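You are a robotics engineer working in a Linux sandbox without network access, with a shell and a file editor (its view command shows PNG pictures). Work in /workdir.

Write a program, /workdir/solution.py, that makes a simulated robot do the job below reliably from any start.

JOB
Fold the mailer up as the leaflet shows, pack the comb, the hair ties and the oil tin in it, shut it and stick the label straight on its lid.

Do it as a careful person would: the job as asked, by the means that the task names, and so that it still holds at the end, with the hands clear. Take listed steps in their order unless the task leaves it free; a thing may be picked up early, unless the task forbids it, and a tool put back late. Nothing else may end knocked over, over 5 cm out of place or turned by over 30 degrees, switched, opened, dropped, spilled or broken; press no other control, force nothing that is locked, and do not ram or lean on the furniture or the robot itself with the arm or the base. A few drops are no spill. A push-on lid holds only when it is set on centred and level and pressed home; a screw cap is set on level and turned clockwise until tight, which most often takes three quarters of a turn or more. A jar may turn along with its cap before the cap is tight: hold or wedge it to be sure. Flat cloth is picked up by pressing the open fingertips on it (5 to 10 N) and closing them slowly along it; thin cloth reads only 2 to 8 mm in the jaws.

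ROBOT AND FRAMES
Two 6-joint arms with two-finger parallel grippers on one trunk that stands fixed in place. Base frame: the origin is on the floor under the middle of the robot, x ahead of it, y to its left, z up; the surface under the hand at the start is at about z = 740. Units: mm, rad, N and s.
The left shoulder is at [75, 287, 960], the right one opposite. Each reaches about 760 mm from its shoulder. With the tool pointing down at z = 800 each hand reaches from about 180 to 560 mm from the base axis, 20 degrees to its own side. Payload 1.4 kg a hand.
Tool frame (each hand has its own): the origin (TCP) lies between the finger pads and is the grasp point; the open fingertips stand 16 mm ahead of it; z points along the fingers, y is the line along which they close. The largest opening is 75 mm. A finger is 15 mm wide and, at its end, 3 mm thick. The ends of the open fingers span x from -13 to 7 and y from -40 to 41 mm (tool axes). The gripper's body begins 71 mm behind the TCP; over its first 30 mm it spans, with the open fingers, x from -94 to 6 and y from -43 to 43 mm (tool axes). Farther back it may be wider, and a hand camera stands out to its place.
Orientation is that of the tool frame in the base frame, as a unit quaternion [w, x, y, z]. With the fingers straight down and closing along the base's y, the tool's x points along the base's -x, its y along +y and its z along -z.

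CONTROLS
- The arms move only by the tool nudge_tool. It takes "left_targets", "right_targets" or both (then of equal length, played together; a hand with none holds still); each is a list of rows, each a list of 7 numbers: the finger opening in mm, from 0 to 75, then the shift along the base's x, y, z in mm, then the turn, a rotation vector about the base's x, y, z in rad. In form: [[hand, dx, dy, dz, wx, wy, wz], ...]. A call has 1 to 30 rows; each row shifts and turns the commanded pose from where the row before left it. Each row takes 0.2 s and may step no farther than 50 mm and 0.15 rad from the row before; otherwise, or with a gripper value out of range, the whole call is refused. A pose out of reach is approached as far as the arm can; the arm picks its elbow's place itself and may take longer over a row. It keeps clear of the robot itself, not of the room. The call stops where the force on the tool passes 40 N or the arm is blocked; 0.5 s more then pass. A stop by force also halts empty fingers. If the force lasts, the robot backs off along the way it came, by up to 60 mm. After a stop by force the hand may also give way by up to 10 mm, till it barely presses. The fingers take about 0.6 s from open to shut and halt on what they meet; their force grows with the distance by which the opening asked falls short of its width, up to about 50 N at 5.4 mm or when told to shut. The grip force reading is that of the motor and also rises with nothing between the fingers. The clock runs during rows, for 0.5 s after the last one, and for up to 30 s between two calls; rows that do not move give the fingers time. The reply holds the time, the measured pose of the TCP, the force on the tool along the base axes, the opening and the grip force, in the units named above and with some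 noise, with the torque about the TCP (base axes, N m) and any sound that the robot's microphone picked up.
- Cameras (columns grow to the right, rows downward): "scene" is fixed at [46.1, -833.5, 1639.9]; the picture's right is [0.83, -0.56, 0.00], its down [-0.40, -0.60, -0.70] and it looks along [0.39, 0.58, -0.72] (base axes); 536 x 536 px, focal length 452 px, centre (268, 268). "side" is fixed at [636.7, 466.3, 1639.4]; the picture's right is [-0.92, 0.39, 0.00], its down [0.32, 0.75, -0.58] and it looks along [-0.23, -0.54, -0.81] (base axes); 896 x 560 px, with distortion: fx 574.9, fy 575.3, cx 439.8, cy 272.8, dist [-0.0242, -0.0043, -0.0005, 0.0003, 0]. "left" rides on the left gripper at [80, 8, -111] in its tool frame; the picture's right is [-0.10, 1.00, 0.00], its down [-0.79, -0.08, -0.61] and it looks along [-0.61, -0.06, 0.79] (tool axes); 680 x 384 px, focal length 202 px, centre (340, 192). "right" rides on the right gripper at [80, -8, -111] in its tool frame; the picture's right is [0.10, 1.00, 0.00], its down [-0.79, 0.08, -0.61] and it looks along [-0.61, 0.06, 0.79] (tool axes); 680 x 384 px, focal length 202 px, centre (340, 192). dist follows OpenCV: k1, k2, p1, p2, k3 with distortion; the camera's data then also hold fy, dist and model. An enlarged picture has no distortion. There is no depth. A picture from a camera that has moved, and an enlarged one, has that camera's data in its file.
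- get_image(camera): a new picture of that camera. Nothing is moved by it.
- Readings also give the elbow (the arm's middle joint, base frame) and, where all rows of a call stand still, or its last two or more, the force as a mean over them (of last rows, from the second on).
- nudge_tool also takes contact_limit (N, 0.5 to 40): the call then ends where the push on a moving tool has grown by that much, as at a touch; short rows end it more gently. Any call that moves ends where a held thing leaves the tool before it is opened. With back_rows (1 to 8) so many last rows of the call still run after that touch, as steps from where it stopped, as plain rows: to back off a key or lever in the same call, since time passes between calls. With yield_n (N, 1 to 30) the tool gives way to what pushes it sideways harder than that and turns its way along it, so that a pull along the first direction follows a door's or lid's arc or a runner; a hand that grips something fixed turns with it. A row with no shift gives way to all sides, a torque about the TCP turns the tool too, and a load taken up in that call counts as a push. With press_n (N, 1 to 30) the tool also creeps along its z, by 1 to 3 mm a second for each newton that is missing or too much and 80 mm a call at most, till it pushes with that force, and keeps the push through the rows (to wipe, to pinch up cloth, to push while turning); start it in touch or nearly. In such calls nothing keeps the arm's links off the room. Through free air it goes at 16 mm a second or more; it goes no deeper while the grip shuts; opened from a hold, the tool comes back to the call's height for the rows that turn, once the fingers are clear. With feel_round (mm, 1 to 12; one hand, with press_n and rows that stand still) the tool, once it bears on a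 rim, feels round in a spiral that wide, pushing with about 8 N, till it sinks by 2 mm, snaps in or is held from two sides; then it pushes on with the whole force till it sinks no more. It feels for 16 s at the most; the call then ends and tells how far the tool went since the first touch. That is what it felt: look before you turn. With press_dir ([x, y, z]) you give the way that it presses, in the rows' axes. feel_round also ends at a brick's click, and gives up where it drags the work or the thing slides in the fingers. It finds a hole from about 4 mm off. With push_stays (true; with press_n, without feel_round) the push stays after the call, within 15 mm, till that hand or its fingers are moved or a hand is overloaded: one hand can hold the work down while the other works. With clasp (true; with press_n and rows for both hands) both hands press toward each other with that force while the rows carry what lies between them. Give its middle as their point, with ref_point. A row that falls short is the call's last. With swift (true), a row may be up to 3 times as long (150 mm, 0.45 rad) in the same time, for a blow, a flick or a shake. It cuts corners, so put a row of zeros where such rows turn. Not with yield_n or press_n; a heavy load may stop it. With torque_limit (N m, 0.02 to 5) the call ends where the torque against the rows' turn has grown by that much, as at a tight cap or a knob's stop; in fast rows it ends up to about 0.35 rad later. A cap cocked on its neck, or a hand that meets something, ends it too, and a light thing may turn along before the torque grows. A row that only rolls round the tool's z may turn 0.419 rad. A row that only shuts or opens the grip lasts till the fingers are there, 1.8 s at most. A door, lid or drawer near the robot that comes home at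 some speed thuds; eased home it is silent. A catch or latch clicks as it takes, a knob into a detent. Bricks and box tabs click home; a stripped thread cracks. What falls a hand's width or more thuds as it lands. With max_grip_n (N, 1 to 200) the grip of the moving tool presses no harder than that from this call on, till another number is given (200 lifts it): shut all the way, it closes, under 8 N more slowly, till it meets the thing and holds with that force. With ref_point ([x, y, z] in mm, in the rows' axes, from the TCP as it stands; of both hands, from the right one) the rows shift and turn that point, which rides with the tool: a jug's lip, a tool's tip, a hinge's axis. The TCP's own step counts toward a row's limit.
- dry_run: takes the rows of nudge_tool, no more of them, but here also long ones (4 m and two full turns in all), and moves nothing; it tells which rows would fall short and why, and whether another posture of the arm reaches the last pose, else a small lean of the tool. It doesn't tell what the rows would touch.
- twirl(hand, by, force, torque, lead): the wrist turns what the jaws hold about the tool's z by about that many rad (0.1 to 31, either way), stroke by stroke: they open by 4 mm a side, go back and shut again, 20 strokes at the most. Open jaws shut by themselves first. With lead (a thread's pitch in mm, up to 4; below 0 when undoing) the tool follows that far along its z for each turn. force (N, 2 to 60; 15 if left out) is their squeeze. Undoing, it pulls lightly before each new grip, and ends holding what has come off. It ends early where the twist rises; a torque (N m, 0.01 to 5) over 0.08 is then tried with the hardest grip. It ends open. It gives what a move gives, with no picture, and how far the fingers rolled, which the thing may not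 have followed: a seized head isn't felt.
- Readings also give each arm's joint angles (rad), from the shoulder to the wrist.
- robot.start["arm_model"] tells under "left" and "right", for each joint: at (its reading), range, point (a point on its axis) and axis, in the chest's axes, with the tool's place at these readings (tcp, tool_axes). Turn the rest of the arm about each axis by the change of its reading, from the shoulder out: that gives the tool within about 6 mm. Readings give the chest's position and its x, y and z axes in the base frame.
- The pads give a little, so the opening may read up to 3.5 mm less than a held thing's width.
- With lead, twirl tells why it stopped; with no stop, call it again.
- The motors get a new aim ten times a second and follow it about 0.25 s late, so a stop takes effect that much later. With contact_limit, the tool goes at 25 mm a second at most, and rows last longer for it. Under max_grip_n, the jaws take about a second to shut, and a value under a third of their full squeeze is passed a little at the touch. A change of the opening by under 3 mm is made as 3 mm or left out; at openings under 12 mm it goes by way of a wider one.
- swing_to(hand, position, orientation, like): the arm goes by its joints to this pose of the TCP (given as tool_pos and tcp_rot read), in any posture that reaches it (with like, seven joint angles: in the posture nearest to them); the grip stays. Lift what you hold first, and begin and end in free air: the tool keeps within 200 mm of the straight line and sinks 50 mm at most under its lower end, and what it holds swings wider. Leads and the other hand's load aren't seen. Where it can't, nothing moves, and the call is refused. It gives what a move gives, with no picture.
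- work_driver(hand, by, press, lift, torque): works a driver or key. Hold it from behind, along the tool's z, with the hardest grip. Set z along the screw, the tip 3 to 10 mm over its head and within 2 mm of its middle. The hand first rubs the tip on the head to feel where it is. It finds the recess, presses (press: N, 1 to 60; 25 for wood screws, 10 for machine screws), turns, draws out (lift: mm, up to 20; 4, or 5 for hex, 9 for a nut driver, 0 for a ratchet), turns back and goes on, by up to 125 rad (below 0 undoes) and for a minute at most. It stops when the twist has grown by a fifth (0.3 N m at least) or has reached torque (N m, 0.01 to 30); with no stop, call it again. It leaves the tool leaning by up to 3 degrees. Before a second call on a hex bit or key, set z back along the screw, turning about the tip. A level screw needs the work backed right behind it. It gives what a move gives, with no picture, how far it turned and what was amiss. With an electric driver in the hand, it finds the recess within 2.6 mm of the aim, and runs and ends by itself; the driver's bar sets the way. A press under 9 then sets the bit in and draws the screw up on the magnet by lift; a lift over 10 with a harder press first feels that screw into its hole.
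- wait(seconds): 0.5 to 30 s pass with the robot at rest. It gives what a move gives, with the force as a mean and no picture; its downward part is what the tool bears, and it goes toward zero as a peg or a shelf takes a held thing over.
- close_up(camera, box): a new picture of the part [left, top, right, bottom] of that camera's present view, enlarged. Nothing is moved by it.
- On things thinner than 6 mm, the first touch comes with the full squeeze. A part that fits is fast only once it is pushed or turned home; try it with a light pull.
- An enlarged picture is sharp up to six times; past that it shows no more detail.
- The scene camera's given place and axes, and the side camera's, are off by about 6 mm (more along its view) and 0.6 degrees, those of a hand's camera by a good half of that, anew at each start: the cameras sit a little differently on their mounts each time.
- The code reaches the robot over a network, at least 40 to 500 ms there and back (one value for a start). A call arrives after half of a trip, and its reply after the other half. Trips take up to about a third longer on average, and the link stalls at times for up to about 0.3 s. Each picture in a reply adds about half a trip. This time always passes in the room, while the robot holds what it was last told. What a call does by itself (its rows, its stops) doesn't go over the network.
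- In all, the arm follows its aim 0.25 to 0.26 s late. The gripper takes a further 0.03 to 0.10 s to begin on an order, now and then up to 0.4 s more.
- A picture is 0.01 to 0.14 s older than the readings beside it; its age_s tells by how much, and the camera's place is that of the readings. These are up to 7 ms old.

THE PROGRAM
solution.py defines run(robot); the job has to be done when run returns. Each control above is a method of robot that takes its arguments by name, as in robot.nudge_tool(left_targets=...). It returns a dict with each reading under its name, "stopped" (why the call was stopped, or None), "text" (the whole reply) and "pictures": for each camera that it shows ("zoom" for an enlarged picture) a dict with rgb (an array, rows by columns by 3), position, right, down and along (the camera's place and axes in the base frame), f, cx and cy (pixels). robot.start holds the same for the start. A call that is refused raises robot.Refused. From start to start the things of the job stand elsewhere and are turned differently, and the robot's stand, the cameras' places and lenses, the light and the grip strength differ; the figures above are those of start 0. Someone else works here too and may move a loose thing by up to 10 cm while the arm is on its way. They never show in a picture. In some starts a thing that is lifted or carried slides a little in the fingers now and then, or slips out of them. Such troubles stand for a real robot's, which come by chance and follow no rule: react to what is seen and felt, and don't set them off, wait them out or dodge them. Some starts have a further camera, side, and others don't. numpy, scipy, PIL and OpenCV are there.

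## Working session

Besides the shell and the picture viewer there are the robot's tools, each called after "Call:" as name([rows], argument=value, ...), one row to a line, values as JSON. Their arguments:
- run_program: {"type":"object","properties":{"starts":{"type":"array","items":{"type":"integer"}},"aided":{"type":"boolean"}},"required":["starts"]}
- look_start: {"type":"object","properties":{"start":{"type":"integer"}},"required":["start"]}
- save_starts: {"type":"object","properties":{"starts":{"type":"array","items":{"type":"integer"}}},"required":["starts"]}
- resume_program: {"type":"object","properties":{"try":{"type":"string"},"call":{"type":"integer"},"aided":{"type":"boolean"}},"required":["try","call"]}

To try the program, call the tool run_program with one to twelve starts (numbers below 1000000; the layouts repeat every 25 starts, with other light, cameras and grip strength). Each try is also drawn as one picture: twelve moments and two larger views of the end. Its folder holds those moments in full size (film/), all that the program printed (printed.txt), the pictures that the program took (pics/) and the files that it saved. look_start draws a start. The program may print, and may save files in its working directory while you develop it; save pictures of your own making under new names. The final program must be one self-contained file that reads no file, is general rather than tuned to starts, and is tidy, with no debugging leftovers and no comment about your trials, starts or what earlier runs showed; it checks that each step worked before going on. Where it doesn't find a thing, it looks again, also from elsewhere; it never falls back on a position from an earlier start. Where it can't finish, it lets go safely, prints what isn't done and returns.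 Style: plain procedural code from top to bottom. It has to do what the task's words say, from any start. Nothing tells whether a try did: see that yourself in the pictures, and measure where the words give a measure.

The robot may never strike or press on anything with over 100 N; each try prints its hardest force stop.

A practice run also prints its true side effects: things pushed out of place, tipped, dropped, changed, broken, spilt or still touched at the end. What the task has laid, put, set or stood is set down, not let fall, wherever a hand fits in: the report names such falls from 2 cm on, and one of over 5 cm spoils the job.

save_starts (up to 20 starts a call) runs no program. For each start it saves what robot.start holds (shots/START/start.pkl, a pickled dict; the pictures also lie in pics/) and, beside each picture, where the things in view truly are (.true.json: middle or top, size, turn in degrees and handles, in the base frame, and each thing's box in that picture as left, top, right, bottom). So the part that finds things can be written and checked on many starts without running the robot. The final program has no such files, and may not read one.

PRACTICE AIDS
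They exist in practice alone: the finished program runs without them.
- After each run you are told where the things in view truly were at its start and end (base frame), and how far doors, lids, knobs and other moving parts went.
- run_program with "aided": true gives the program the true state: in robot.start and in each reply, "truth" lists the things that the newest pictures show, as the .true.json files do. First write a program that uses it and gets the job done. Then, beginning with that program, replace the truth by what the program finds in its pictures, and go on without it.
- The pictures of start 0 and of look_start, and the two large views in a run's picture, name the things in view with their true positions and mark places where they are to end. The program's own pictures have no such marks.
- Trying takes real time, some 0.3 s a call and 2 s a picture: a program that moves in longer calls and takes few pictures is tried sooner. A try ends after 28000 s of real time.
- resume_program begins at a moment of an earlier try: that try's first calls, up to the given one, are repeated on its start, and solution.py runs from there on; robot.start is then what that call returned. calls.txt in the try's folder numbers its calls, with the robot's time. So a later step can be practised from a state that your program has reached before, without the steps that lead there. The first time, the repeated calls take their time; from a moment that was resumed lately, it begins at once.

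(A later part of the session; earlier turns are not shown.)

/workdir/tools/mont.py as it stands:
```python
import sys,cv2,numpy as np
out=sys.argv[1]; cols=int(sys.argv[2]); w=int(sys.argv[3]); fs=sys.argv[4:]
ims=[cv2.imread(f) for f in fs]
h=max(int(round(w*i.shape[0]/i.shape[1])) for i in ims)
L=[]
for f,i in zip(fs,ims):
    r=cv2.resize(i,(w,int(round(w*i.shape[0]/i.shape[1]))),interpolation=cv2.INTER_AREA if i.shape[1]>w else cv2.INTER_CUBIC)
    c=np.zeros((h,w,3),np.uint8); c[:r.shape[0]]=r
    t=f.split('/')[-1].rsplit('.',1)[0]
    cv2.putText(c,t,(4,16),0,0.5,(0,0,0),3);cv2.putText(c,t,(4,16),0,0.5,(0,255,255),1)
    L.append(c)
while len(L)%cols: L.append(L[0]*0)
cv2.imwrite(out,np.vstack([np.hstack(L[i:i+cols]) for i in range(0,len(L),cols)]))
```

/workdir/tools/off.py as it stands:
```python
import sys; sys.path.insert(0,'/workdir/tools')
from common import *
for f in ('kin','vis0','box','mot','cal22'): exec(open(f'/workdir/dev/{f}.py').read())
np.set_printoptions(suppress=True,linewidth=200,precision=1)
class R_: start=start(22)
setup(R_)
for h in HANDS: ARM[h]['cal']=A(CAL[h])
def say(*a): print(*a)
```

```bash
cd /workdir; cat dev/s1.py dev/e12.py dev/dbg.py; cat tools/mk.sh tools/out.sh tools/blob.py
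```

```text
REST={'left':way(T(Rz(-20)@DOWN,(300,330,960))),'right':way(T(Rz(20)@DOWN,(280,-300,960)))}
def slide(B1,pl,pr,N=5,cams=(120,240),az=90):
    B=S['B']; P=dict(left=pl,right=pr)
    def at(B,h,z,F=(0,0,0)): s=SIDE[h]; return hand(WORLD,pt(B,(*P[h],z))-(0,0,TABLE),lean(az*s,15),toward(cams[s>0]),0,push=F)
    def drag(h,t):
        Ba,Bb=mix(B,B1,t-0.05,np.zeros(3)),mix(B,B1,t,np.zeros(3))
        return at(Bb,h,3,0.7*N*unit(pt(Bb,(*P[h],0))-pt(Ba,(*P[h],0)))-(0,0,N))
    swing(**{h:at(B,h,90) for h in HANDS})
    move(12,2,**{h:[at(B,h,6),at(B,h,3,(0,0,-N))] for h in HANDS})
    move(8,3,**{h:[drag(h,t) for t in np.linspace(0,1,6)] for h in HANDS})
    S['B']=B1
    move(15,0,**{h:[at(B1,h,4),at(B1,h,100)] for h in HANDS})
    S['B']=truthB(); say(S['B'][:3,3],TRUTH['mailer']['yaw'])
def anchor(h,F,p,z,x,w=0,force=15):
    g=hand(F,(*p,3),z,x,w); swing(**{h:shifted(g,(0,0,80))})
    move(15,0,**{h:shifted(g,(0,0,7))}); move(3,1,**{h:[g,dict(g,push=A(0,0,-force))]}); rep('anchor',h)
def look(tag=''):
    S['B']=truthB(); S['bends']=true_bends(); return S['B']
def lever(h,F,edge,out,x,top,N=12,G=13):
    """One finger bears on the card, the other takes the edge by friction, and the hand rolls about the first."""
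    f=-toward(out); p=A(edge)+67*f[:2]
    def at(l,w=75,push=N): return hand(F,(*(p-f[:2]*(75-max(w,60))/2),3),lean(out,l),toward(x),w,finger=f,push=(0,0,-push))
    g=at(-5.5,75,0)
    swing(**{h:shifted(g,(0,0,50))}); move(12,2,**{h:shifted(g,(0,0,11))}); trim(h)
    move(3,0,**{h:[g,at(-5.5),at(-4.5)]})
    move(3,4,dict(max_grip_n=G),**{h:[dict(at(-4.5),w=w) for w in range(72,44,-3)]}); w=S['r'][h+'_width']; rep('shut',h)
    move(1,1,dict(max_grip_n=G),**{h:dict(at(1,w),w=0)}); w=S['r'][h+'_width']; rep('slow',h)
    if w>40: move(5,1,dict(max_grip_n=G),**{h:dict(at(top,w),w=0)})
    held=S['r'][h+'_width']>40
    if held: hold(7)
    rep('rolled',h); w=min(75,S['r'][h+'_width']+8); grip(h,w,200,0)
    move(8,0,**{h:[way(mix(aim(h),g['G'],0.15,g['pivot']),w,pivot=g['pivot']),shifted(g,(0,0,50),w=75)]}); rep('up',h)
    return held
CREASE=0.021
def hinge(name):
    """The crease's length, and its place and outward direction on the flat blank."""
    _,at,out,poly=PANELS[name]; along=poly@A(out[1],-out[0]); return np.ptp(along),A(at),A(out)
def against(B,name,bends,p,angle,z,x,rest=0,w=0,finger=None):
    """The waypoint that holds a panel at this angle, with the tips on its outer face at p."""
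    length,at,out=hinge(name); F=panel_frame(name,{**bends,name:angle})
    force=CREASE*length*np.clip(angle-rest,0,0.4*angle+8.4)/((A(p)-at)@out)
    return hand(B,pt(F,(*p,-2.5)),z,x,w,finger,F[:3,2]*force)
def sprung(angle): return 0.59*angle
def hold(seconds): take(S['robot'].wait(seconds=seconds))
def overbend(h,B,name,p,plan,cam,rest,top,press=0,secs=8):
    plan=A(plan)
    def at(a,rest,extra=0):
        az,tilt=(np.interp(a,plan[:,0],plan[:,i]) for i in (1,2))
        g=against(B,name,{},p,a,lean(az,tilt),toward(az+cam),rest)
        return dict(g,push=g['push']-A(0,0,extra+0.5*np.linalg.norm(g['push'])*np.clip((a-60)/30,0,1)))
    move(6,1,**{h:[at(a,rest) for a in np.linspace(plan[0,0],top,9)]}); rep('top',h)
    if press: move(6,2,**{h:at(top+4,rest,press)}); rep('press',h)
    hold(secs); rep('held',h)
    rest=sprung(top)
    move(10,1,**{h:[at(a,rest) for a in np.linspace(top,rest-15,7)[1:]]}); rep('back',h)
def tpose(n):
    t=TRUTH[n]; return S['off']@T(Rz(t['yaw']),(*t['centre'][:2],740))
def carry(n,width,to,tilt,yaw):
    h='left'
    for _ in range(2):
        F=tpose(n); az=0 if F[0,0]>0 else 180
        if n=='oil tin': F=T(Rz(-10),F[:3,3]); az=0
        g=hand(F,(0,0,5),lean(az,tilt),toward(az+180),75)
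        swing(left=shifted(g,(0,0,90)))
    move(12,3,left=g); grip(h,0,15,6); rep('got',h)
    rise(70,20,h); p=hand(T(Rz(yaw),(*to,740)),(0,0,4),lean(0,tilt),toward(180),0)
    move(left=shifted(p,(0,0,70))); move(10,2,left=p); grip(h,75); rise(90,25,h)
def lift_off(*hands,by=70):
    move(8,0,**{h:way(T(None,(0,0,4))@aim(h)) for h in hands}); rise(by,20,*hands)
def station(x,y,yaw): return T(Rz(yaw),(x,y,TABLE))
def between(B0,B1,t): return mix(B0,B1,np.clip(t,0,1),np.zeros(3))
def raise_front():
    for i in range(3):
        if lever('left',look(),(0,-124),-90,180,46): break
    anchor('left',look(),(50,40),lean(-50,30),toward(180),0,18); B=look()
    def f(p): return hand(B,p,lean(85,30),toward(-5),0)
    def g(a,rest=24): return against(B,'front',{},(78,-116),a,lean(85,30+a/9),toward(-5),rest)
    swing(right=f((78,-129,70))); move(10,1,right=[f((78,-129,18)),f((78,-117,18))]); rep('under','right')
    for a in (40,60,80,100): move(6,1,right=[g(a-10),g(a)]); rep('push %d'%a,'right')
    hold(4); move(10,0,right=[g(a,60) for a in (80,60,45)]+[f((78,-125,35)),f((85,-125,100))]); lift_off('left'); swing(right=REST['right']); rep('off','right')
    mark('A2')
    finish_front()
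def finish_front():
    h='left'; B=look(); B1=station(340,70,-42); B2=station(365,50,-55)
    def p(B,a,w=0,r=40,down=0): g=hand(B@panel_frame('front',{'front':a}),(25,-59-r,1.5),(0,1,0),(-1,0,0),w); return dict(g,push=A(0,0,-down))
    swing(left=p(B,60,50,105)); move(10,2,left=p(B,60,50)); rep('round',h); grip(h,0,200,3); rep('pinch',h)
    S['B']=B1
    move(8,1,left=[p(between(B,B1,(a-60)/50),a,down=max(0,a-90)/12) for a in (75,90,105,120,135)]); rep('135',h)
    move(5,2,left=p(B1,146,down=7)); rep('146',h); hold(7); rep('held',h)
    S['B']=B2
    move(8,2,left=[p(B1,135,down=3),p(B1,115,down=1),p(B1,90),p(B2,88)]); rep('back',h)
    grip(h,40,200,1); move(15,0,left=p(B2,88,40,110)); rep('off',h)
def wall(F,w=0,down=0,up=0):
    """Holds the front wall near the end that is away from the work."""
    return shifted(hand(F@T(None,(0,-59,0))@T(Rx(2)),(-58,0,42),lean(0,22),toward(180),w),(0,0,up),push=A(0,0,-down))
def take_wall(h):
    F=mirror(look(),-SIDE[h]); swing(**{OTHER[h]:REST[OTHER[h]]}); swing(**{h:wall(F,44,up=60)}); move(12,2,**{h:wall(F,44)}); grip(h,0,200,2); rep('wall',h)
def leave_wall(h):
    move(8,0,**{h:way(aim(h))}); grip(h,36,200,1); move(15,0,**{h:way(aim(h)@T(None,(0,0,-50)))})
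def drag(h,B1,down=0):
    B=look(); move(12,2,**{h:[wall(mirror(between(B,B1,t),-SIDE[h]),up=1) for t in (0.25,0.5,0.75,1)]}); S['B']=B1
    if down: move(8,2,**{h:wall(mirror(B1,-SIDE[h]),down=down)})
    rep('dragged',h)
def tipped(F,angle,edge): return F@T(None,(-edge,0,0))@T(Ry(-angle))@T(None,(edge,0,0))
def raise_back():
    h='left'; take_wall('right'); drag('right',station(345,55,-52)); F=mirror(look(),-1); U=tipped(F,8,150)
    def pinch(F,th,phi,tw,w=0,out=0): return hand(F@panel_frame(('wing',1),{'back':th,('wing',1):phi}),(120+out,193,1.5),Rz(tw)@A(-1,0,0),Rz(tw)@A(0,-1,0),w)
    move(8,1,right=wall(U)); rep('tipped','right')
    g=hand(U,(122,193,4),lean(180,73),toward(-90),40)
    swing(left=shifted(g,F[:3,0]*50+(0,0,60))); move(12,2,left=[shifted(g,F[:3,0]*45+(0,0,8)),g]); rep('round',h); grip(h,0,15,3); rep('pinch',h)
    move(8,1,right=wall(F),left=pinch(F,8,22,0)); rep('down',h); leave_wall('right')
    anchor('right',look(),(-58,20),lean(152,36),toward(-5),0,22); F=mirror(look(),-1)
    def pull(th,phi,tw,rest=0):
        g=pinch(F,th,phi,tw); M=F@panel_frame('back',{'back':th})
        return dict(g,push=M[:3,2]*np.clip((th-rest)*0.06,0,2.6),pivot=pt(np.linalg.inv(g['G'])@M,(120,124,1.5)))
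    for k in ((30,16,0),(45,10,7),(60,5,15),(75,0,22),(90,-2,28)): move(8,1,left=pull(*k)); rep('pull %d'%k[0],h)
    hold(5); rep('raised',h)
    move(8,1,left=[pull(70,2,20,50),pull(50,6,10,50)]); grip(h,30,200,1); move(10,1,left=pinch(F,50,6,10,30,60)); rep('let go',h); lift_off('right',by=90)
    need('back wall',30,70); mark('B2')
    finish_back()
def finish_back():
    h='left'
    anchor('right',look(),(199,-8),lean(0,0),toward(-90),58,25); B=look()
    move(15,0,left=[hand(B,p,lean(az,t),toward(az-90),0) for p,az,t in (((-190,150,60),-10,65),((-170,140,24),-10,62))])
    move(10,1,left=[hand(B,p,lean(az,t),toward(az-90)-(0,0,dip),0) for p,az,t,dip in (((-110,130,24),-25,62,.2),((-50,118,28),-38,65,.45),((20,104,32),-47,66,.45))]); rep('under',h)
    plan=A((45,-47,66,.45),(60,-48,64,.3),(75,-50,60,.1),(90,-50,55,0),(110,-45,45,0),(130,-45,35,0),(150,-45,25,0))
    def g(a,rest=44,down=0):
        az,tilt,dip=(np.interp(a,plan[:,0],plan[:,i]) for i in (1,2,3))
        g=against(B,'back',{},(20,116),a,lean(az,tilt),toward(az-90)-(0,0,dip),rest)
        return dict(g,push=g['push']-A(0,0,down+np.interp(a,(60,90,120),(0,1.2,0))))
    for a in (60,80,100,120,139): move(6,1,left=[g(a-10),g(a,down=max(0,a-110)/12)]); rep('push %d'%a,h)
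    move(6,2,left=g(143,down=12)); rep('press',h); z0=pt(here(h),TIP)[2]
    for down in np.arange(14,22,0.7):
        move(6,2,left=g(143,down=down)); rep('press %d'%down,h)
        if z0-pt(here(h),TIP)[2]>5.3: break
    move(6,1,left=g(148,down=5)); rep('ease',h); hold(5); rep('held',h); hold(7); rep('held',h)
    move(10,1,left=[g(a,88) for a in (135,120,100,85,70)]); rep('back',h)
    move(15,0,left=hand(B,(-150,140,60),lean(-25,60),toward(-115),0)); rise(120,30,h); lift_off('right'); rep('done',h)
    look(); swing(**REST); need('back wall',82,95); need('front wall',80,95)
WALLS={'front':88,'back':86}
EARS={'back':(42,22,((-22,192,64,-60),(5,192,64,-63),(25,190,63,-70),(45,187,62,-70),(65,180,62,-60),(85,170,62,-45),(105,160,56,-30),(125,150,50,-30),(145,140,50,-42))),
      'front':(40,34,((-30,160,40,-15),(10,162,42,-13),(45,170,45,-7),(80,180,45,0),(115,185,45,4),(150,190,42,7)))}
def slant(az,tilt,roll):
    """Pointing direction and camera side: at no roll the camera hangs under the hand."""
    z=lean(az,tilt); return z,rot(z*np.radians(roll))@lean(az,tilt-90)
def fold_ear(h,n):
    F=mirror(look(),SIDE[h]); r,u,plan=EARS[n]; plan=A(plan)
    def f(a,rest=0,out=0,up=0):
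        g=against(F,(n+' ear',1),WALLS,(95+r+out,(59+u)*(1 if n=='back' else -1)),a,*slant(*(np.interp(a,plan[:,0],plan[:,i]) for i in (1,2,3))),rest)
        return shifted(g,(0,0,up),push=g['push'])
    def lift(a): return np.interp(a,(-10,40,90,130),(0,6,4,-3)) if n=='back' else 0
    a0=plan[0,0]
    swing(**{h:f(a0-6,out=28)}); move(12,1,**{h:f(a0)}); rep('at',h)
    for a in (25,45,65,90,120,141): move(7,1,**{h:[f(b,up=lift(b)) for b in (a-12,a)]}); rep('%s %d'%(n,a),h)
    hold(7); rep('held',h)
    move(7,1,**{h:[f(a,88,up=z if n=='back' else 0) for a,z in ((130,-8),(110,-13),(92,-13))]}); rep('down',h)
    move(10,0,**{h:[f(72,88,up=-8),shifted(f(72,88),F[:3,0]*25+(0,0,10))]}); S['bends'][n+' ear',SIDE[h]]=88; rep('off',h)
CURL=((8,8,50,12),(20,25,50,12),(35,45,42,12),(50,60,25,25),(65,70,5,60),(78,85,0,75),(86,105,0,75),(88,122,0,66),(89,140,0,47),(90,160,0,28),(90,180,0,13))
def roll_side(h,edge):
    o=OTHER[h]; F=mirror(look(),SIDE[h]); R=Rx(20)
    def f(a,b,t,w):
        bends={('outer',1):a,('top',1):b/2,('inner',1):b/2}; M=panel_frame(('inner',1),bends)
        return hand(F,pt(M,(218,-20,-2)),R@lean(180,t),R@toward(-90),w,(-1,0,1),M[:3,2]*min(2.5,b/50))
    move(8,1,**{o:wall(tipped(F,np.degrees(50/(234+edge)),edge))}); rep('tipped',o)
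    g=f(*CURL[0]); swing(**{h:shifted(g,F[:3,0]*35+(0,0,40))}); move(12,2,**{h:[shifted(g,F[:3,0]*30),g]}); rep('under',h)
    move(8,1,**{o:wall(F,down=12)}); rep('down',h); F=mirror(look(),SIDE[h])
    for k in CURL[1:8]: move(6,1,**{h:f(*k)}); rep('curl %d %d'%k[:2],h)
    mark('L'+h[0]); finish_side(h)
def finish_side(h):
    o=OTHER[h]; F=mirror(S['B'],SIDE[h]); R=Rx(20)
    def f(a,b,t,w):
        bends={('outer',1):a,('top',1):b/2,('inner',1):b/2}; M=panel_frame(('inner',1),bends)
        return hand(F,pt(M,(218,-20,-2)),R@lean(180,t),R@toward(-90),w,(-1,0,1),M[:3,2]*min(2.5,b/50))
    leave_wall(o); rep('left wall',h); look()
    def lid(x,y): return hand(F,(x,y,135),lean(0,25),toward(-90))
    swing(**{o:lid(-116,125)}); rep('behind',o)
    for y in (70,55,40): move(8,1,**{o:lid(-116,y)}); rep('lid %d'%y,o)
    for k in CURL[8:]: move(6,1,**{h:f(*k)}); rep('curl %d %d'%k[:2],h)
    g=f(90,180,0,13)
    move(3,3,dict(max_grip_n=8),**{h:dict(g,w=0,push=A(0,0,0))}); rep('light',h)
    for d in (6,12,20): move(3,2,**{h:shifted(g,(0,0,-d/3),w=0,push=A(0,0,-d))}); rep('down %d'%d,h)
    move(3,2,**{h:dict(g,w=0,push=A(0,0,0))}); grip(h,14,200,2); grip(h,0,200,4); rep('squeezed',h); shot(h)
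    grip(h,40,200,2); rise(90,15,h); rep('off',h)
def steps():
    roll_side('right',100); both(); mark('F')
def run(robot):
    resume(robot,BLOB); steps(); dump()
np.set_printoptions(suppress=True,linewidth=200,precision=1)
LOG=[]; TRACE=[]; TRUTH={}
def say(*a):
    with open('out.txt','a') as f: print('%d/%.0f'%(S.get('calls',0),S['r']['clock']),*[np.round(x,1) if isinstance(x,(np.ndarray,float)) else x for x in a],file=f)
def note(r):
    S['calls']=S.get('calls',0)+1
    for t in r.get('truth') or []: TRUTH[t['name']]=dict(t,at=S['calls'])
    if r.get('stopped'): say('STOPPED',r['stopped'][:200])
    x=[l for l in r['text'].split('\n') if l and not l.startswith(('clock','left_','right_','chest','stops so far','stopped in','left joints','right joints','truth'))]
    if x and 'left_width' in r:
        say('TEXT',x); S['bad']=S.get('bad',0)+1
        if S['bad']>8: dump(); raise SystemExit
def short(n): return ''.join(w[0] for w in n.split()[1:]) if n!='mailer lid' else 'lid'
def angles(): return ' '.join(('%s%s%.*f'%(short(n),'=' if t['at']==S['calls'] else '~',int(abs(t['now'])<3),t['now'])) for n,t in sorted(TRUTH.items()) if 'now' in t and abs(t['now'])>(0.2 if 'outer' in n else 2) and (t['at']==S['calls'] or S.get('all')))
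def truthB():
    t=TRUTH['mailer']; return S['off']@T(Rz(t['yaw']),(*t['centre'][:2],740))
def rep(tag,h,finger=None):
    I=np.linalg.inv(S['B']); p=TIP; t=I@truthB() if 'mailer' in TRUTH else np.eye(4)
    say(tag,h[0],pt(I@here(h),p).round().astype(int),'e',(pt(I@here(h),p)-pt(I@aim(h),p)).round().astype(int),'F',(I[:3,:3]@A(S['r'][h+'_ft_force'])).round().astype(int),'w',S['r'][h+'_width'],round(S['r'][h+'_finger_force']),'o',(pt(I@here(OTHER[h]),p)-pt(I@aim(OTHER[h]),p)).round().astype(int),'B',A(t[0,3],t[1,3],np.degrees(np.arctan2(t[1,0],t[0,0]))).round().astype(int),angles())
def shot(cam,box=None,tag=''):
    r=S['robot'].close_up(camera=cam,box=[int(v) for v in box]) if box is not None else S['robot'].get_image(camera=cam)
    note(r); p=r['pictures']['zoom' if box is not None else cam]
    LOG.append(dict(cam=cam,tag=tag,p=p,r={k:v for k,v in S['r'].items() if k.startswith(('left_','right_','clock'))},truth=r.get('truth'),lead={h:ARM[h]['lead'].copy() for h in HANDS}))
    return p
def zoom(cam,P,rad,tag=''):
    p=S['pics'][cam]; u,z=proj(p,cam_T(p),A(P)); r=rad*p['f']/z; H,Wd=p['rgb'].shape[:2]
    return shot(cam,[max(0,u[0]-r),max(0,u[1]-r),min(Wd,u[0]+r),min(H,u[1]+r)],tag)
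def both(tag=''):
    for c in ('scene','side'): zoom(c,pt(S['B'],(0,0,60)),260,tag)
def need(name,lo,hi):
    t=TRUTH['mailer '+name]
    if not lo<=t['now']<=hi and t['at']>S['calls']-10: say('NEED',name,t['now']); both(); dump(); raise SystemExit
def mark(name):
    say('MARK',name)
    st={k:v for k,v in S.items() if k not in('robot','r','pics')}
    pics={c:dict(p,rgb=np.zeros(p['rgb'].shape[:2]+(0,))) for c,p in S['pics'].items()}
    pickle.dump((ARM,st,TRUTH,pics),open('mark_%s.pkl'%name,'wb'))
def resume(robot,blob):
    import base64
    arm,st,tr,pics=pickle.loads(base64.b64decode(blob)); ARM.update(arm); [(ARM[h].setdefault('lost',False),ARM[h].setdefault('twist',twists(ARM[h]))) for h in HANDS]; S.update(st,robot=robot,r=robot.start,pics=pics); TRUTH.update(tr); world22()
def dump(): pickle.dump(LOG,open('log.pkl','wb'))
def begin22(robot):
    setup(robot); S['pics']=robot.start['pictures']; S['calls']=-1; note(robot.start); S['B']=B0
    for h in HANDS: ARM[h]['cal']=A(CAL[h])
    S['off']=np.eye(4); S['off']=B0@np.linalg.inv(truthB()); world22()
def world22():
    F=T(Rz(-96),(412,-304,740)); S['blocks']=[(F,(-60,-45,0),(60,105,78)),(F,(-200,140,0),(200,300,330))]; S.setdefault('bends',{})
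def key(n):
    w=n.split()[1:]; s={'left':-1,'right':1}.get(w[0]); n=' '.join(w[1:] if s else w)
    n={'front wall':'front','back wall':'back','tuck flap':'flap','outer wall':'outer','inner wall':'inner','wall top':'top','lid wing':'wing'}.get(n,n)
    return (n,s) if s else n
def true_bends(): return {key(n):t['now'] for n,t in TRUTH.items() if 'now' in t}
cd /workdir; cat dev/kin.py dev/vis0.py dev/box.py dev/mot.py dev/cal22.py dev/dbg.py "$@" > solution.py; python3 -m py_compile solution.py
cd /workdir; d=$(ls -d runs/* | tail -1); echo $d; cut -c1-${1:-230} $d/out.txt | sed 's/  */ /g; s/\[ /[/g'; ls $d/pics/*zoom.png >/dev/null 2>&1 && python3 tools/mont.py view/a.png ${2:-4} ${3:-420} $(ls $d/pics/*zoom.png | tail -${4:-8})
import sys,base64,glob
d=glob.glob(f'/workdir/runs/{int(sys.argv[1]):03d}_*')[0]
open('/workdir/dev/blob.py','w').write('BLOB=%r\n'%base64.b64encode(open(f'{d}/mark_{sys.argv[2]}.pkl','rb').read()).decode())
print(d,[l for l in open(d+'/out.txt') if 'MARK '+sys.argv[2] in l])
```

```bash
cd /workdir; tools/out.sh 260 4 420; ls runs/051_start22 runs/051_start22/pics runs/051_start22/film; tail -30 runs/051_start22/printed.txt
```

```text
runs/051_start22
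152/416 tipped l [-68 -59 48] e [-3 1 0] F [0 1 0] w 2.5 57 o [0 1 0] B [-7 3 0] bw=77 fw=89 lfe=-10 low=6 rbe=87 rfe=88
154/422 under r [220 -19 17] e [0 -1 -1] F [1 -1 2] w 12.1 0 o [-3 0 0] B [-7 3 0] bw=77 fw=89 lbe=-10 lfe=-10 low=6 rfe=88
155/424 down r [221 -18 16] e [1 1 -1] F [1 0 2] w 11.9 0 o [-4 -1 -1] B [-6 2 0] bw=77 fw=88 lbe=-10 lfe=-10 low=0.8 rfe=88 riw=5 row=10 rwt=6
156/426 curl 20 25 r [209 -19 52] e [4 0 -3] F [3 -1 -3] w 11.9 0 o [-5 -1 -2] B [0 0 0] bw=77 fw=88 lfe=-10 low=0.8 rbe=87 rfe=88 riw=10 row=22 rwt=11
157/429 curl 35 45 r [171 -17 88] e [0 1 0] F [1 1 -2] w 11.9 0 o [-4 -1 -1] B [0 0 0] fw=89 lfe=-10 low=0.8 rbe=87 rfe=88 riw=7 row=49 rwt=8
158/432 curl 50 60 r [138 -17 99] e [-2 1 0] F [3 -3 0] w 25.7 0 o [-5 -1 -1] B [0 0 0] fw=89 lfe=-10 low=0.8 rbe=87 rfe=88 riw=5 row=73 rwt=6
159/434 curl 65 70 r [120 -19 102] e [-3 1 1] F [3 -3 1] w 60.3 0 o [-4 -1 -1] B [0 0 0] fw=89 lfe=-10 low=0.8 rbe=90 rfe=90 riw=8 row=90 rwt=10
160/436 curl 78 85 r [107 -20 87] e [6 0 -1] F [5 -2 2] w 74.5 0 o [-4 -1 -1] B [0 0 0] fw=89 lfe=-10 low=0.7 rbe=94 rfe=90 riw=13 row=90 rwt=51
161/438 curl 86 105 r [99 -21 66] e [11 -1 1] F [5 -3 4] w 74.5 0 o [-5 -1 -1] B [0 0 0] fw=89 lfe=-10 low=0.7 rbe=98 rfe=90 riw=37 row=90 rwt=67
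162/440 curl 88 122 r [93 -19 46] e [9 1 -3] F [-1 1 5] w 65.5 0 o [-5 -1 -1] B [0 0 0] bw=78 fw=89 lfe=-10 low=0.7 rbe=93 rfe=90 riw=70 row=90 rwt=60
162/440 MARK Lr
165/444 left wall r [93 -20 45] e [8 0 -4] F [0 1 2] w 65.5 1 o [3 5 1] B [2 0 0] bw=78 fw=88 lfe=-10 low=0.6 rbe=93 rfe=90 riw=70 row=90 rwt=60
167/453 behind l [-118 126 131] e [0 1 -4] F [1 -3 -2] w 0.0 44 o [8 0 -6] B [0 0 0] bw=79 fw=88 lbe=-10 llw=9 rbe=92 rfe=90 riw=70 row=89 rwt=61
168/455 lid 70 l [-117 72 134] e [1 2 -1] F [0 3 0] w 0.0 44 o [8 0 -6] B [0 -1 0] fw=88 lbe=-10 llw=10 rbe=89 rfe=89 riw=70 row=89 rwt=61
169/456 lid 55 l [-116 57 134] e [2 2 -1] F [1 5 1] w 0.0 44 o [8 0 -6] B [0 -1 1] bw=90 fw=88 lbe=-10 llw=10 rbe=90 rfe=89 riw=70 row=89 rwt=62
170/458 lid 40 l [-118 44 134] e [0 4 -1] F [-1 3 0] w 0.0 44 o [9 0 -7] B [0 -5 4] fw=88 lbe=-10 llw=10 rbe=89 rfe=89 riw=69 row=88 rwt=63
171/459 curl 89 140 r [94 -23 27] e [13 -3 -8] F [0 0 2] w 46.6 1 o [0 4 -1] B [9 -6 5] bw=90 fw=87 lbe=-10 llw=10 rbe=89 rfe=89 riw=78 row=87 rwt=67
172/461 curl 90 160 r [99 -22 20] e [15 -2 -4] F [-1 0 4] w 28.4 1 o [0 3 -1] B [6 -6 4] bw=90 fw=87 lbe=-10 llw=10 rbe=90 rfe=89 riw=89 row=89 rwt=74
173/462 STOPPED stopped in row 3 (right hand): the held thing left the tool; the commanded pose is now the measured one
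174/464 curl 90 180 r [104 -23 16] e [12 -3 -2] F [1 0 -1] w 13.1 1 o [0 2 0] B [7 -5 3] bw=91 fw=87 lbe=-10 llw=10 rbe=90 rfe=90 riw=108 row=90 rwt=69
175/465 light r [94 -26 17] e [2 -6 -2] F [0 0 -2] w 8.6 34 o [0 2 1] B [-1 -4 2] fw=87 lbe=-10 llw=13 lid=4 rbe=90 rfe=90 riw=111 row=90 rwt=69
176/467 down 6 r [94 -27 16] e [2 -7 -1] F [2 0 8] w 8.6 34 o [-1 2 1] B [-2 -5 1] fw=87 lbe=-10 llw=13 lid=4 rbe=90 rfe=90 riw=111 row=90 rwt=69
177/468 down 12 r [96 -27 15] e [3 -7 0] F [1 0 17] w 8.6 33 o [-1 2 1] B [-2 -5 1] fw=87 lbe=-10 llw=13 lid=4 rbe=90 rfe=90 riw=111 row=90 rwt=69
178/470 down 20 r [98 -30 13] e [6 -10 1] F [1 -1 28] w 8.6 33 o [-1 2 1] B [-2 -5 1] fw=87 lbe=-10 llw=13 lid=4 rbe=90 rfe=90 riw=111 row=90 rwt=69
181/475 squeezed r [94 -26 17] e [1 -6 -1] F [1 -1 1] w 8.5 55 o [-1 1 1] B [-3 -5 1] fw=87 lbe=-10 llw=12 lid=4 rbe=90 rfe=90 riw=111 row=90 rwt=69
184/479 off r [88 -19 110] e [-5 1 1] F [-1 -1 -2] w 39.4 0 o [-1 -1 1] B [3 -6 5] fw=87 lbe=-10 llw=10 rbe=90 rfe=90 riw=66 row=90 rwt=66
186/479 MARK F
runs/051_start22:
calls.txt
film
film.png
log.pkl
mark_F.pkl
mark_Lr.pkl
out.txt
pics
printed.txt
solution.py

runs/051_start22/film:
00_251s.png
01_269s.png
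02_284s.png
03_304s.png
04_324s.png
05_346s.png
06_369s.png
07_391s.png
08_412s.png
09_434s.png
10_458s.png
11_479s.png

runs/051_start22/pics:
226_right.json
226_right.png
229_zoom.json
229_zoom.png
230_zoom.json
230_zoom.png
```

View /workdir/view/a.png

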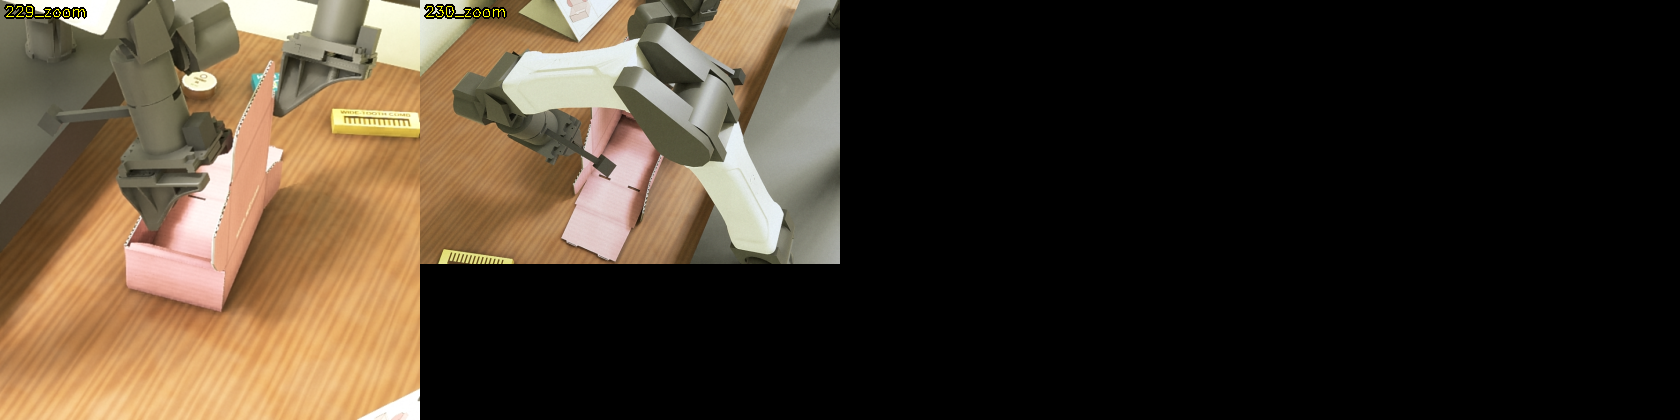

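View /workdir/runs/051_start22/pics/226_right.png

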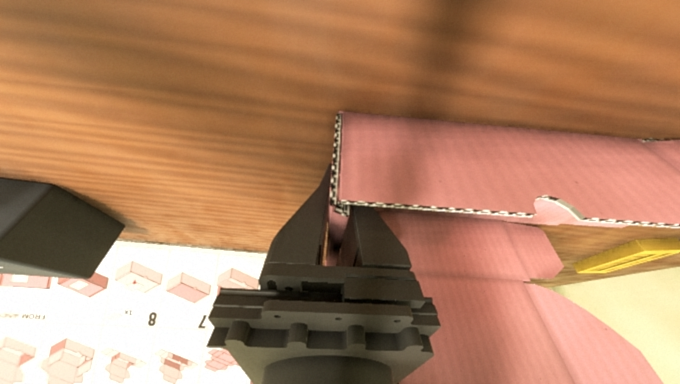

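```bash
cd /workdir; cat dev/vis0.py; cat tools/common.py tools/mock.py tools/t12.py; python3 - <<'E'
import json
d=json.load(open('shots/22/pics/000_side.true.json')) if __import__('os').path.exists('shots/22/pics/000_side.true.json') else None
import glob; print(glob.glob('shots/22/*')+glob.glob('shots/22/pics/*'))
print(json.dumps(d)[:3000])
E
```

```text
HALF=[(0,297),(63,297),(76,292),(82,283),(83.2,275),(83.2,239),(88,239),(88,231),(144,212),(144,174),(134,157),(119,139),(105,130),(88,126),(88,124),(96,124),(96,122),(127,120),(150.5,106),(150.5,67),(146,62),(146,60.5),(165,60.5),(165,58),(234.5,53),(234.5,-53),(165,-58),(165,-60.5),(146,-60.5),(146,-62),(150.5,-67),(150.5,-106),(127,-120),(96,-122),(96,-124),(10,-124),(7,-117),(0,-114)]
OUT=A(HALF+[(-x,y) for x,y in HALF[-2:0:-1]])
def cam_T(p): return T(A([p['right'],p['down'],p['along']]).T,p['position'])
def proj(p,C,P):
    d=(P-C[:3,3])@C[:3,:3]; z=np.maximum(d[...,2],1e-3)
    return np.stack([p['cx']+p['f']*d[...,0]/z,p['cy']+p['f']*d[...,1]/z],-1),d[...,2]
def samp(img,uv):
    return cv2.remap(img,(uv[...,0]-0.5).astype('f4'),(uv[...,1]-0.5).astype('f4'),cv2.INTER_LINEAR,borderMode=cv2.BORDER_REPLICATE)
def outline_pts(step=4):
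    P=[];N=[]
    for a,b in zip(OUT,np.roll(OUT,-1,0)):
        L=np.linalg.norm(b-a)
        if L<9: continue
        t=(b-a)/L
        for s in np.arange(2.5,L-2,step): P.append(a+t*s); N.append([-t[1],t[0]])
    return np.c_[P,np.full(len(P),3.)],np.c_[N,np.zeros(len(N))]
def fit_cam(p,C,ranges=(25,12,6,3,3)):
    """camera pose in the mailer frame"""
    rgb=p['rgb'].astype('f4'); H,W=rgb.shape[:2]
    P,N=outline_pts()
    for rg in ranges:
        uv,z=proj(p,C,P); uv2,_=proj(p,C,P+N*0.5)
        tv,_=proj(p,C,P+np.cross([0,0,1],N)*0.5); t=tv-uv; t/=np.linalg.norm(t,axis=1)[:,None]+1e-9
        n=np.c_[t[:,1],-t[:,0]]; n*=np.sign(((uv2-uv)*n).sum(1))[:,None]
        s=np.arange(-rg-3,rg+3.1,0.5)
        prof=samp(rgb,uv[:,None]+n[:,None]*s[None,:,None])
        B=prof[...,2]; g=B[:,:-4]-B[:,4:]; sc=s[2:-2]
        ins=np.roll(prof,3,1)[:,2:-2]; outs=np.roll(prof,-5,1)[:,2:-2]
        good=(ins[...,0]>ins[...,1]*1.08)&(ins[...,2]>0.55*ins[...,0])&(outs[...,2]<0.6*outs[...,0])
        g=np.where(good,g,0); k=g.argmax(1); i=np.arange(len(k))
        ok=(z>20)&(uv[:,0]>3)&(uv[:,0]<W-3)&(uv[:,1]>3)&(uv[:,1]<H-3)&(g[i,k]>15)&(k>2)&(k<len(sc)-3)
        G=B[:,:-4]-B[:,4:]; kk=np.clip(k,2,len(sc)-3); w=np.maximum(np.stack([G[i,kk+j] for j in(-2,-1,0,1,2)],1)-0.5*G[i,kk][:,None],0)
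        off=sc[kk]+(w*A(-1,-.5,0,.5,1)).sum(1)/(w.sum(1)+1e-6)
        tgt=uv+n*off[:,None]
        from scipy.optimize import least_squares
        def res(x):
            return ((proj(p,C@T(rot(x[3:]/200),x[:3]),P[ok])[0]-tgt[ok])*n[ok]).sum(1)
        r=least_squares(res,np.zeros(6),loss='cauchy',f_scale=max(0.5,rg/6)); C=C@T(rot(r.x[3:]/200),r.x[:3])
    return C,ok.sum(),np.median(np.abs(r.fun)),P[ok],r.fun
import json,pickle,glob,numpy as np,cv2
def truth(s):
    T={}
    for f in glob.glob(f'/workdir/shots/{s}/pics/*.true.json'):
        for t in json.load(open(f))['things']: T[t['name']]=t
    return T
def start(s): return pickle.load(open(f'/workdir/shots/{s}/start.pkl','rb'))
exec(open('/workdir/tools/off.py').read())
import sys
exec(open('/workdir/dev/s1.py').read())
np.set_printoptions(suppress=True,linewidth=200,precision=0)
W=dict(j=(99,),plat=999,arm=999,link=999,e=0)
def play(tracks,rest=2,**k):
    for h,t in tracks.items():
        a=ARM[h]; Q=A([x[0] for x in t]); m=np.degrees(np.minimum(Q-a['lo'],a['hi']-Q)).min(0)
        W['j']=min(W['j'],(round(m.min()),h[0],int(m.argmin())+1))
        a.update(q=Q[-1],qd=Q[-1],w=t[-1][1],push=t[-1][2],pivot=t[-1][3]); S['r'][h+'_width']=max(t[-1][1],50 if k.get('max_grip_n',200)<20 else 2.5)
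        C,r=spheres(h,Q,a['w']); o=OTHER[h]; D,s=spheres(o,ARM[o]['q'][None],ARM[o]['w'])
        W['plat']=min(W['plat'],(np.hypot(np.maximum(C[...,0]-157,0),np.maximum(C[...,2]-845,0))-r).min())
        W['arm']=min(W['arm'],((np.linalg.norm(C[:,:,None]-D[0],axis=-1)-s).min(-1)-r).min())
        d=C[...,2]-740
        for M,lo,hi in [(S['B']@panel_frame(n,S['bends']),(*p[3].min(0),0),(*p[3].max(0),3)) for n,p in PANELS.items()]+S['blocks']:
            L=(C-M[:3,3])@M[:3,:3]; d=np.minimum(d,np.linalg.norm(L-np.clip(L,lo,hi),axis=-1))
        W['link']=min(W['link'],(d-r)[:,10:].min())
    return True
def rep(tag,h,*a):
    print('%-12s'%tag,h[0],np.degrees(ARM[h]['q']),'j%s plat %d arm %d link %d'%(W['j'],W['plat'],W['arm'],W['link'])); W.update(j=(99,),plat=999,arm=999,link=999)
def look(*a): return S['B']
def hold(*a): pass
def mark(*a): pass
def need(*a): pass
def both(*a): pass
def trim(*a): pass
def dump(): pass
def init(st,bends):
    S['B']=station(*st); S['bends']=dict(bends); F=T(Rz(-96),(412,-304,740)); S['blocks']=[(F,(-60,-45,0),(60,105,78)),(F,(-200,140,0),(200,300,330))]
    for h in HANDS: q,e=solve(h,REST[h]['G']); ARM[h].update(q=q,qd=q)
from mock import *
import mock
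mock.shot=lambda *a:0
init((362,135,-90),{'front':87,'back':80,('back ear',1):88,('front ear',1):88})
take_wall('left')
exec(open('/workdir/dev/e12.py').read()); steps()
['shots/22/start.pkl', 'shots/22/pics', 'shots/22/pics/000_scene.png', 'shots/22/pics/000_left.json', 'shots/22/pics/000_left.png', 'shots/22/pics/000_side.true.json', 'shots/22/pics/000_scene.json', 'shots/22/pics/000_scene.true.json', 'shots/22/pics/000_right.true.json', 'shots/22/pics/000_right.png', 'shots/22/pics/000_left.true.json', 'shots/22/pics/000_side.json', 'shots/22/pics/000_right.json', 'shots/22/pics/000_side.png']
{"time_s": 0.0, "things": [{"name": "mailer", "centre": [313.0, -4.0, 741.0], "size": [196.0, 118.0, 3.0], "yaw": -68.0, "tilt": 0, "foot_top_z": [740.0, 743.0], "box": [470, 265, 536, 354]}, {"name": "comb", "centre": [619.0, 320.0, 748.0], "size": [125.0, 40.0, 16.0], "yaw": 14.0, "tilt": 0, "foot_top_z": [740.0, 756.0], "box": [234, 354, 311, 392]}, {"name": "mailer inside", "top": [317.0, -2.0, 743.0], "size": [152.0, 91.0], "yaw": -68.0}, {"name": "hair ties", "centre": [435.0, 397.0, 748.0], "size": [75.0, 48.0, 16.0], "yaw": 43.0, "tilt": 0, "foot_top_z": [740.0, 756.0], "box": [309, 436, 361, 481]}, {"name": "oil tin", "centre": [360.0, 240.0, 749.0], "size": [52.0, 52.0, 18.0], "yaw": -49.0, "tilt": 0, "foot_top_z": [740.0, 758.0], "box": [408, 382, 439, 414]}, {"name": "label", "centre": [412.0, -304.0, 815.0], "size": [60.0, 80.0, 0.0], "yaw": -96.0, "tilt": 0, "foot_top_z": [815.0, 816.0]}, {"name": "mailer front wall", "centre": [228.0, -37.0, 741.0], "moves": "turns", "axis": [-0.37, 0.93, 0.0], "pivot": [258.0, -25.0, 741.0], "now": 0.0, "shut_open": [90.0, 0.0], "box": [534, 275, 571, 354]}, {"name": "mailer left inner wall", "centre": [239.0, 184.0, 741.0], "handles":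 [[230.0, 207.0, 741.0]], "moves": "turns", "axis": [0.93, 0.37, 0.0], "pivot": [251.0, 155.0, 741.0], "now": 0.0, "shut_open": [90.0, 0.0], "box": [469, 382, 534, 424]}, {"name": "mailer left back ear", "centre": [352.0, 142.0, 741.0], "handles": [[341.0, 160.0, 741.0]], "moves": "turns", "axis": [0.93, 0.37, 0.0], "pivot": [364.0, 119.0, 741.0], "now": 0.0, "shut_open": [90.0, 0.0], "box": [441, 343, 469, 373]}, {"name": "mailer left wall top", "centre": [252.0, 152.0, 741.0], "moves": "turns", "axis": [0.93, 0.37, 0.0], "pivot": [253.0, 148.0, 741.0], "now": 0.0, "shut_open": [90.0, 0.0], "box": [470, 380, 534, 388]}, {"name": "mailer right front ear", "centre": [274.0, -149.0, 741.0], "handles": [[285.0, -167.0, 741.0]], "moves": "turns", "axis": [-0.93, -0.37, 0.0], "pivot": [262.0, -126.0, 741.0], "now": -0.0, "shut_open": [90.0, 0.0]}, {"name": "mailer left outer wall", "centre": [265.0, 118.0, 741.0], "moves": "turns", "axis": [0.93, 0.37, 0.0], "pivot": [277.0, 88.0, 741.0], "now": -0.0, "shut_open": [90.0, 0.0], "box": [467, 348, 537, 387]}, {"name": "mailer left front ear", "centre": [185.0, 76.0, 741.0], "handles": [[181.0, 97.0, 741.0]], "moves": "turns", "axis": [0.93, 0.37, 0.0], "pivot": [193.0, 51.0, 741.0], "now": -0.0, "shut_open": [90.0, 0.0], "box": [537, 352, 570, 381]}, {"name": "mailer right outer wall", "centre": [362.0, -125.0, 741.0], "moves": "turns", "axis": [-0.93, -0.37, 0.0], "pivot": [349.0, -95.0, 741.0], "now": -0.0, "shut_open": [90.0, 0.0], "box": [476, 257, 513, 268]}, {"name": "mailer left lid wing", "centre": [442.0, 167.0, 741.0], "handles": [[444.0, 193.0, 741.0]], "moves": "turns", "axis": [0.93, 0.37, 0.0], "pivot": [448.0, 144.0, 741.0], "now": 0.0, "shut_open": [90.0, 0.0], "box": [379, 336, 419, 364]}, {"name": "mailer b
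```

```bash
cd /workdir; python3 - <<'E'
import cv2,json
im=cv2.imread('runs/051_start22/pics/230_zoom.png'); print(im.shape)
H,W=im.shape[:2]
c=im[int(H*0.55):int(H*0.99),int(W*0.3):int(W*0.6)]
cv2.imwrite('view/b.png',cv2.resize(c,None,fx=3.5,fy=3.5,interpolation=cv2.INTER_CUBIC))
E
ls runs | tr '\n' ' '; ls runs/00*/pics | head -60
```

```text
(563, 896, 3)
003_start11 004_start11 005_start22 006_start22 007_start22 008_start22 009_start22 010_start22 011_start22 011_start6 012_start22 013_start22 014_start22 015_start22 016_start22 017_start22 018_start22 019_start22 020_start22 021_start22 022_start22 023_start22 024_start22 025_start22 026_start22 027_start22 028_start22 029_start22 030_start22 031_start22 032_start22 033_start22 034_start22 035_start22 036_start22 037_start22 038_start22 039_start22 040_start22 041_start22 042_start22 043_start22 044_start22 045_start22 046_start22 047_start22 048_start22 049_start22 050_start22 051_start22 runs/003_start11/pics:
000_left.json
000_left.png
000_right.json
000_right.png
000_scene.json
000_scene.png
000_side.json
000_side.png
001_zoom.json
001_zoom.png
002_zoom.json
002_zoom.png
003_zoom.json
003_zoom.png
004_zoom.json
004_zoom.png
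005_zoom.json
005_zoom.png
006_zoom.json
006_zoom.png
007_zoom.json
007_zoom.png

runs/004_start11/pics:
000_left.json
000_left.png
000_right.json
000_right.png
000_scene.json
000_scene.png
000_side.json
000_side.png
001_zoom.json
001_zoom.png
002_zoom.json
002_zoom.png
003_zoom.json
003_zoom.png
004_zoom.json
004_zoom.png
005_zoom.json
005_zoom.png
006_zoom.json
006_zoom.png
007_zoom.json
007_zoom.png
008_zoom.json
008_zoom.png

runs/005_start22/pics:
000_left.json
000_left.png
000_right.json
000_right.png
000_scene.json
000_scene.png
000_side.json
000_side.png
002_zoom.json
```

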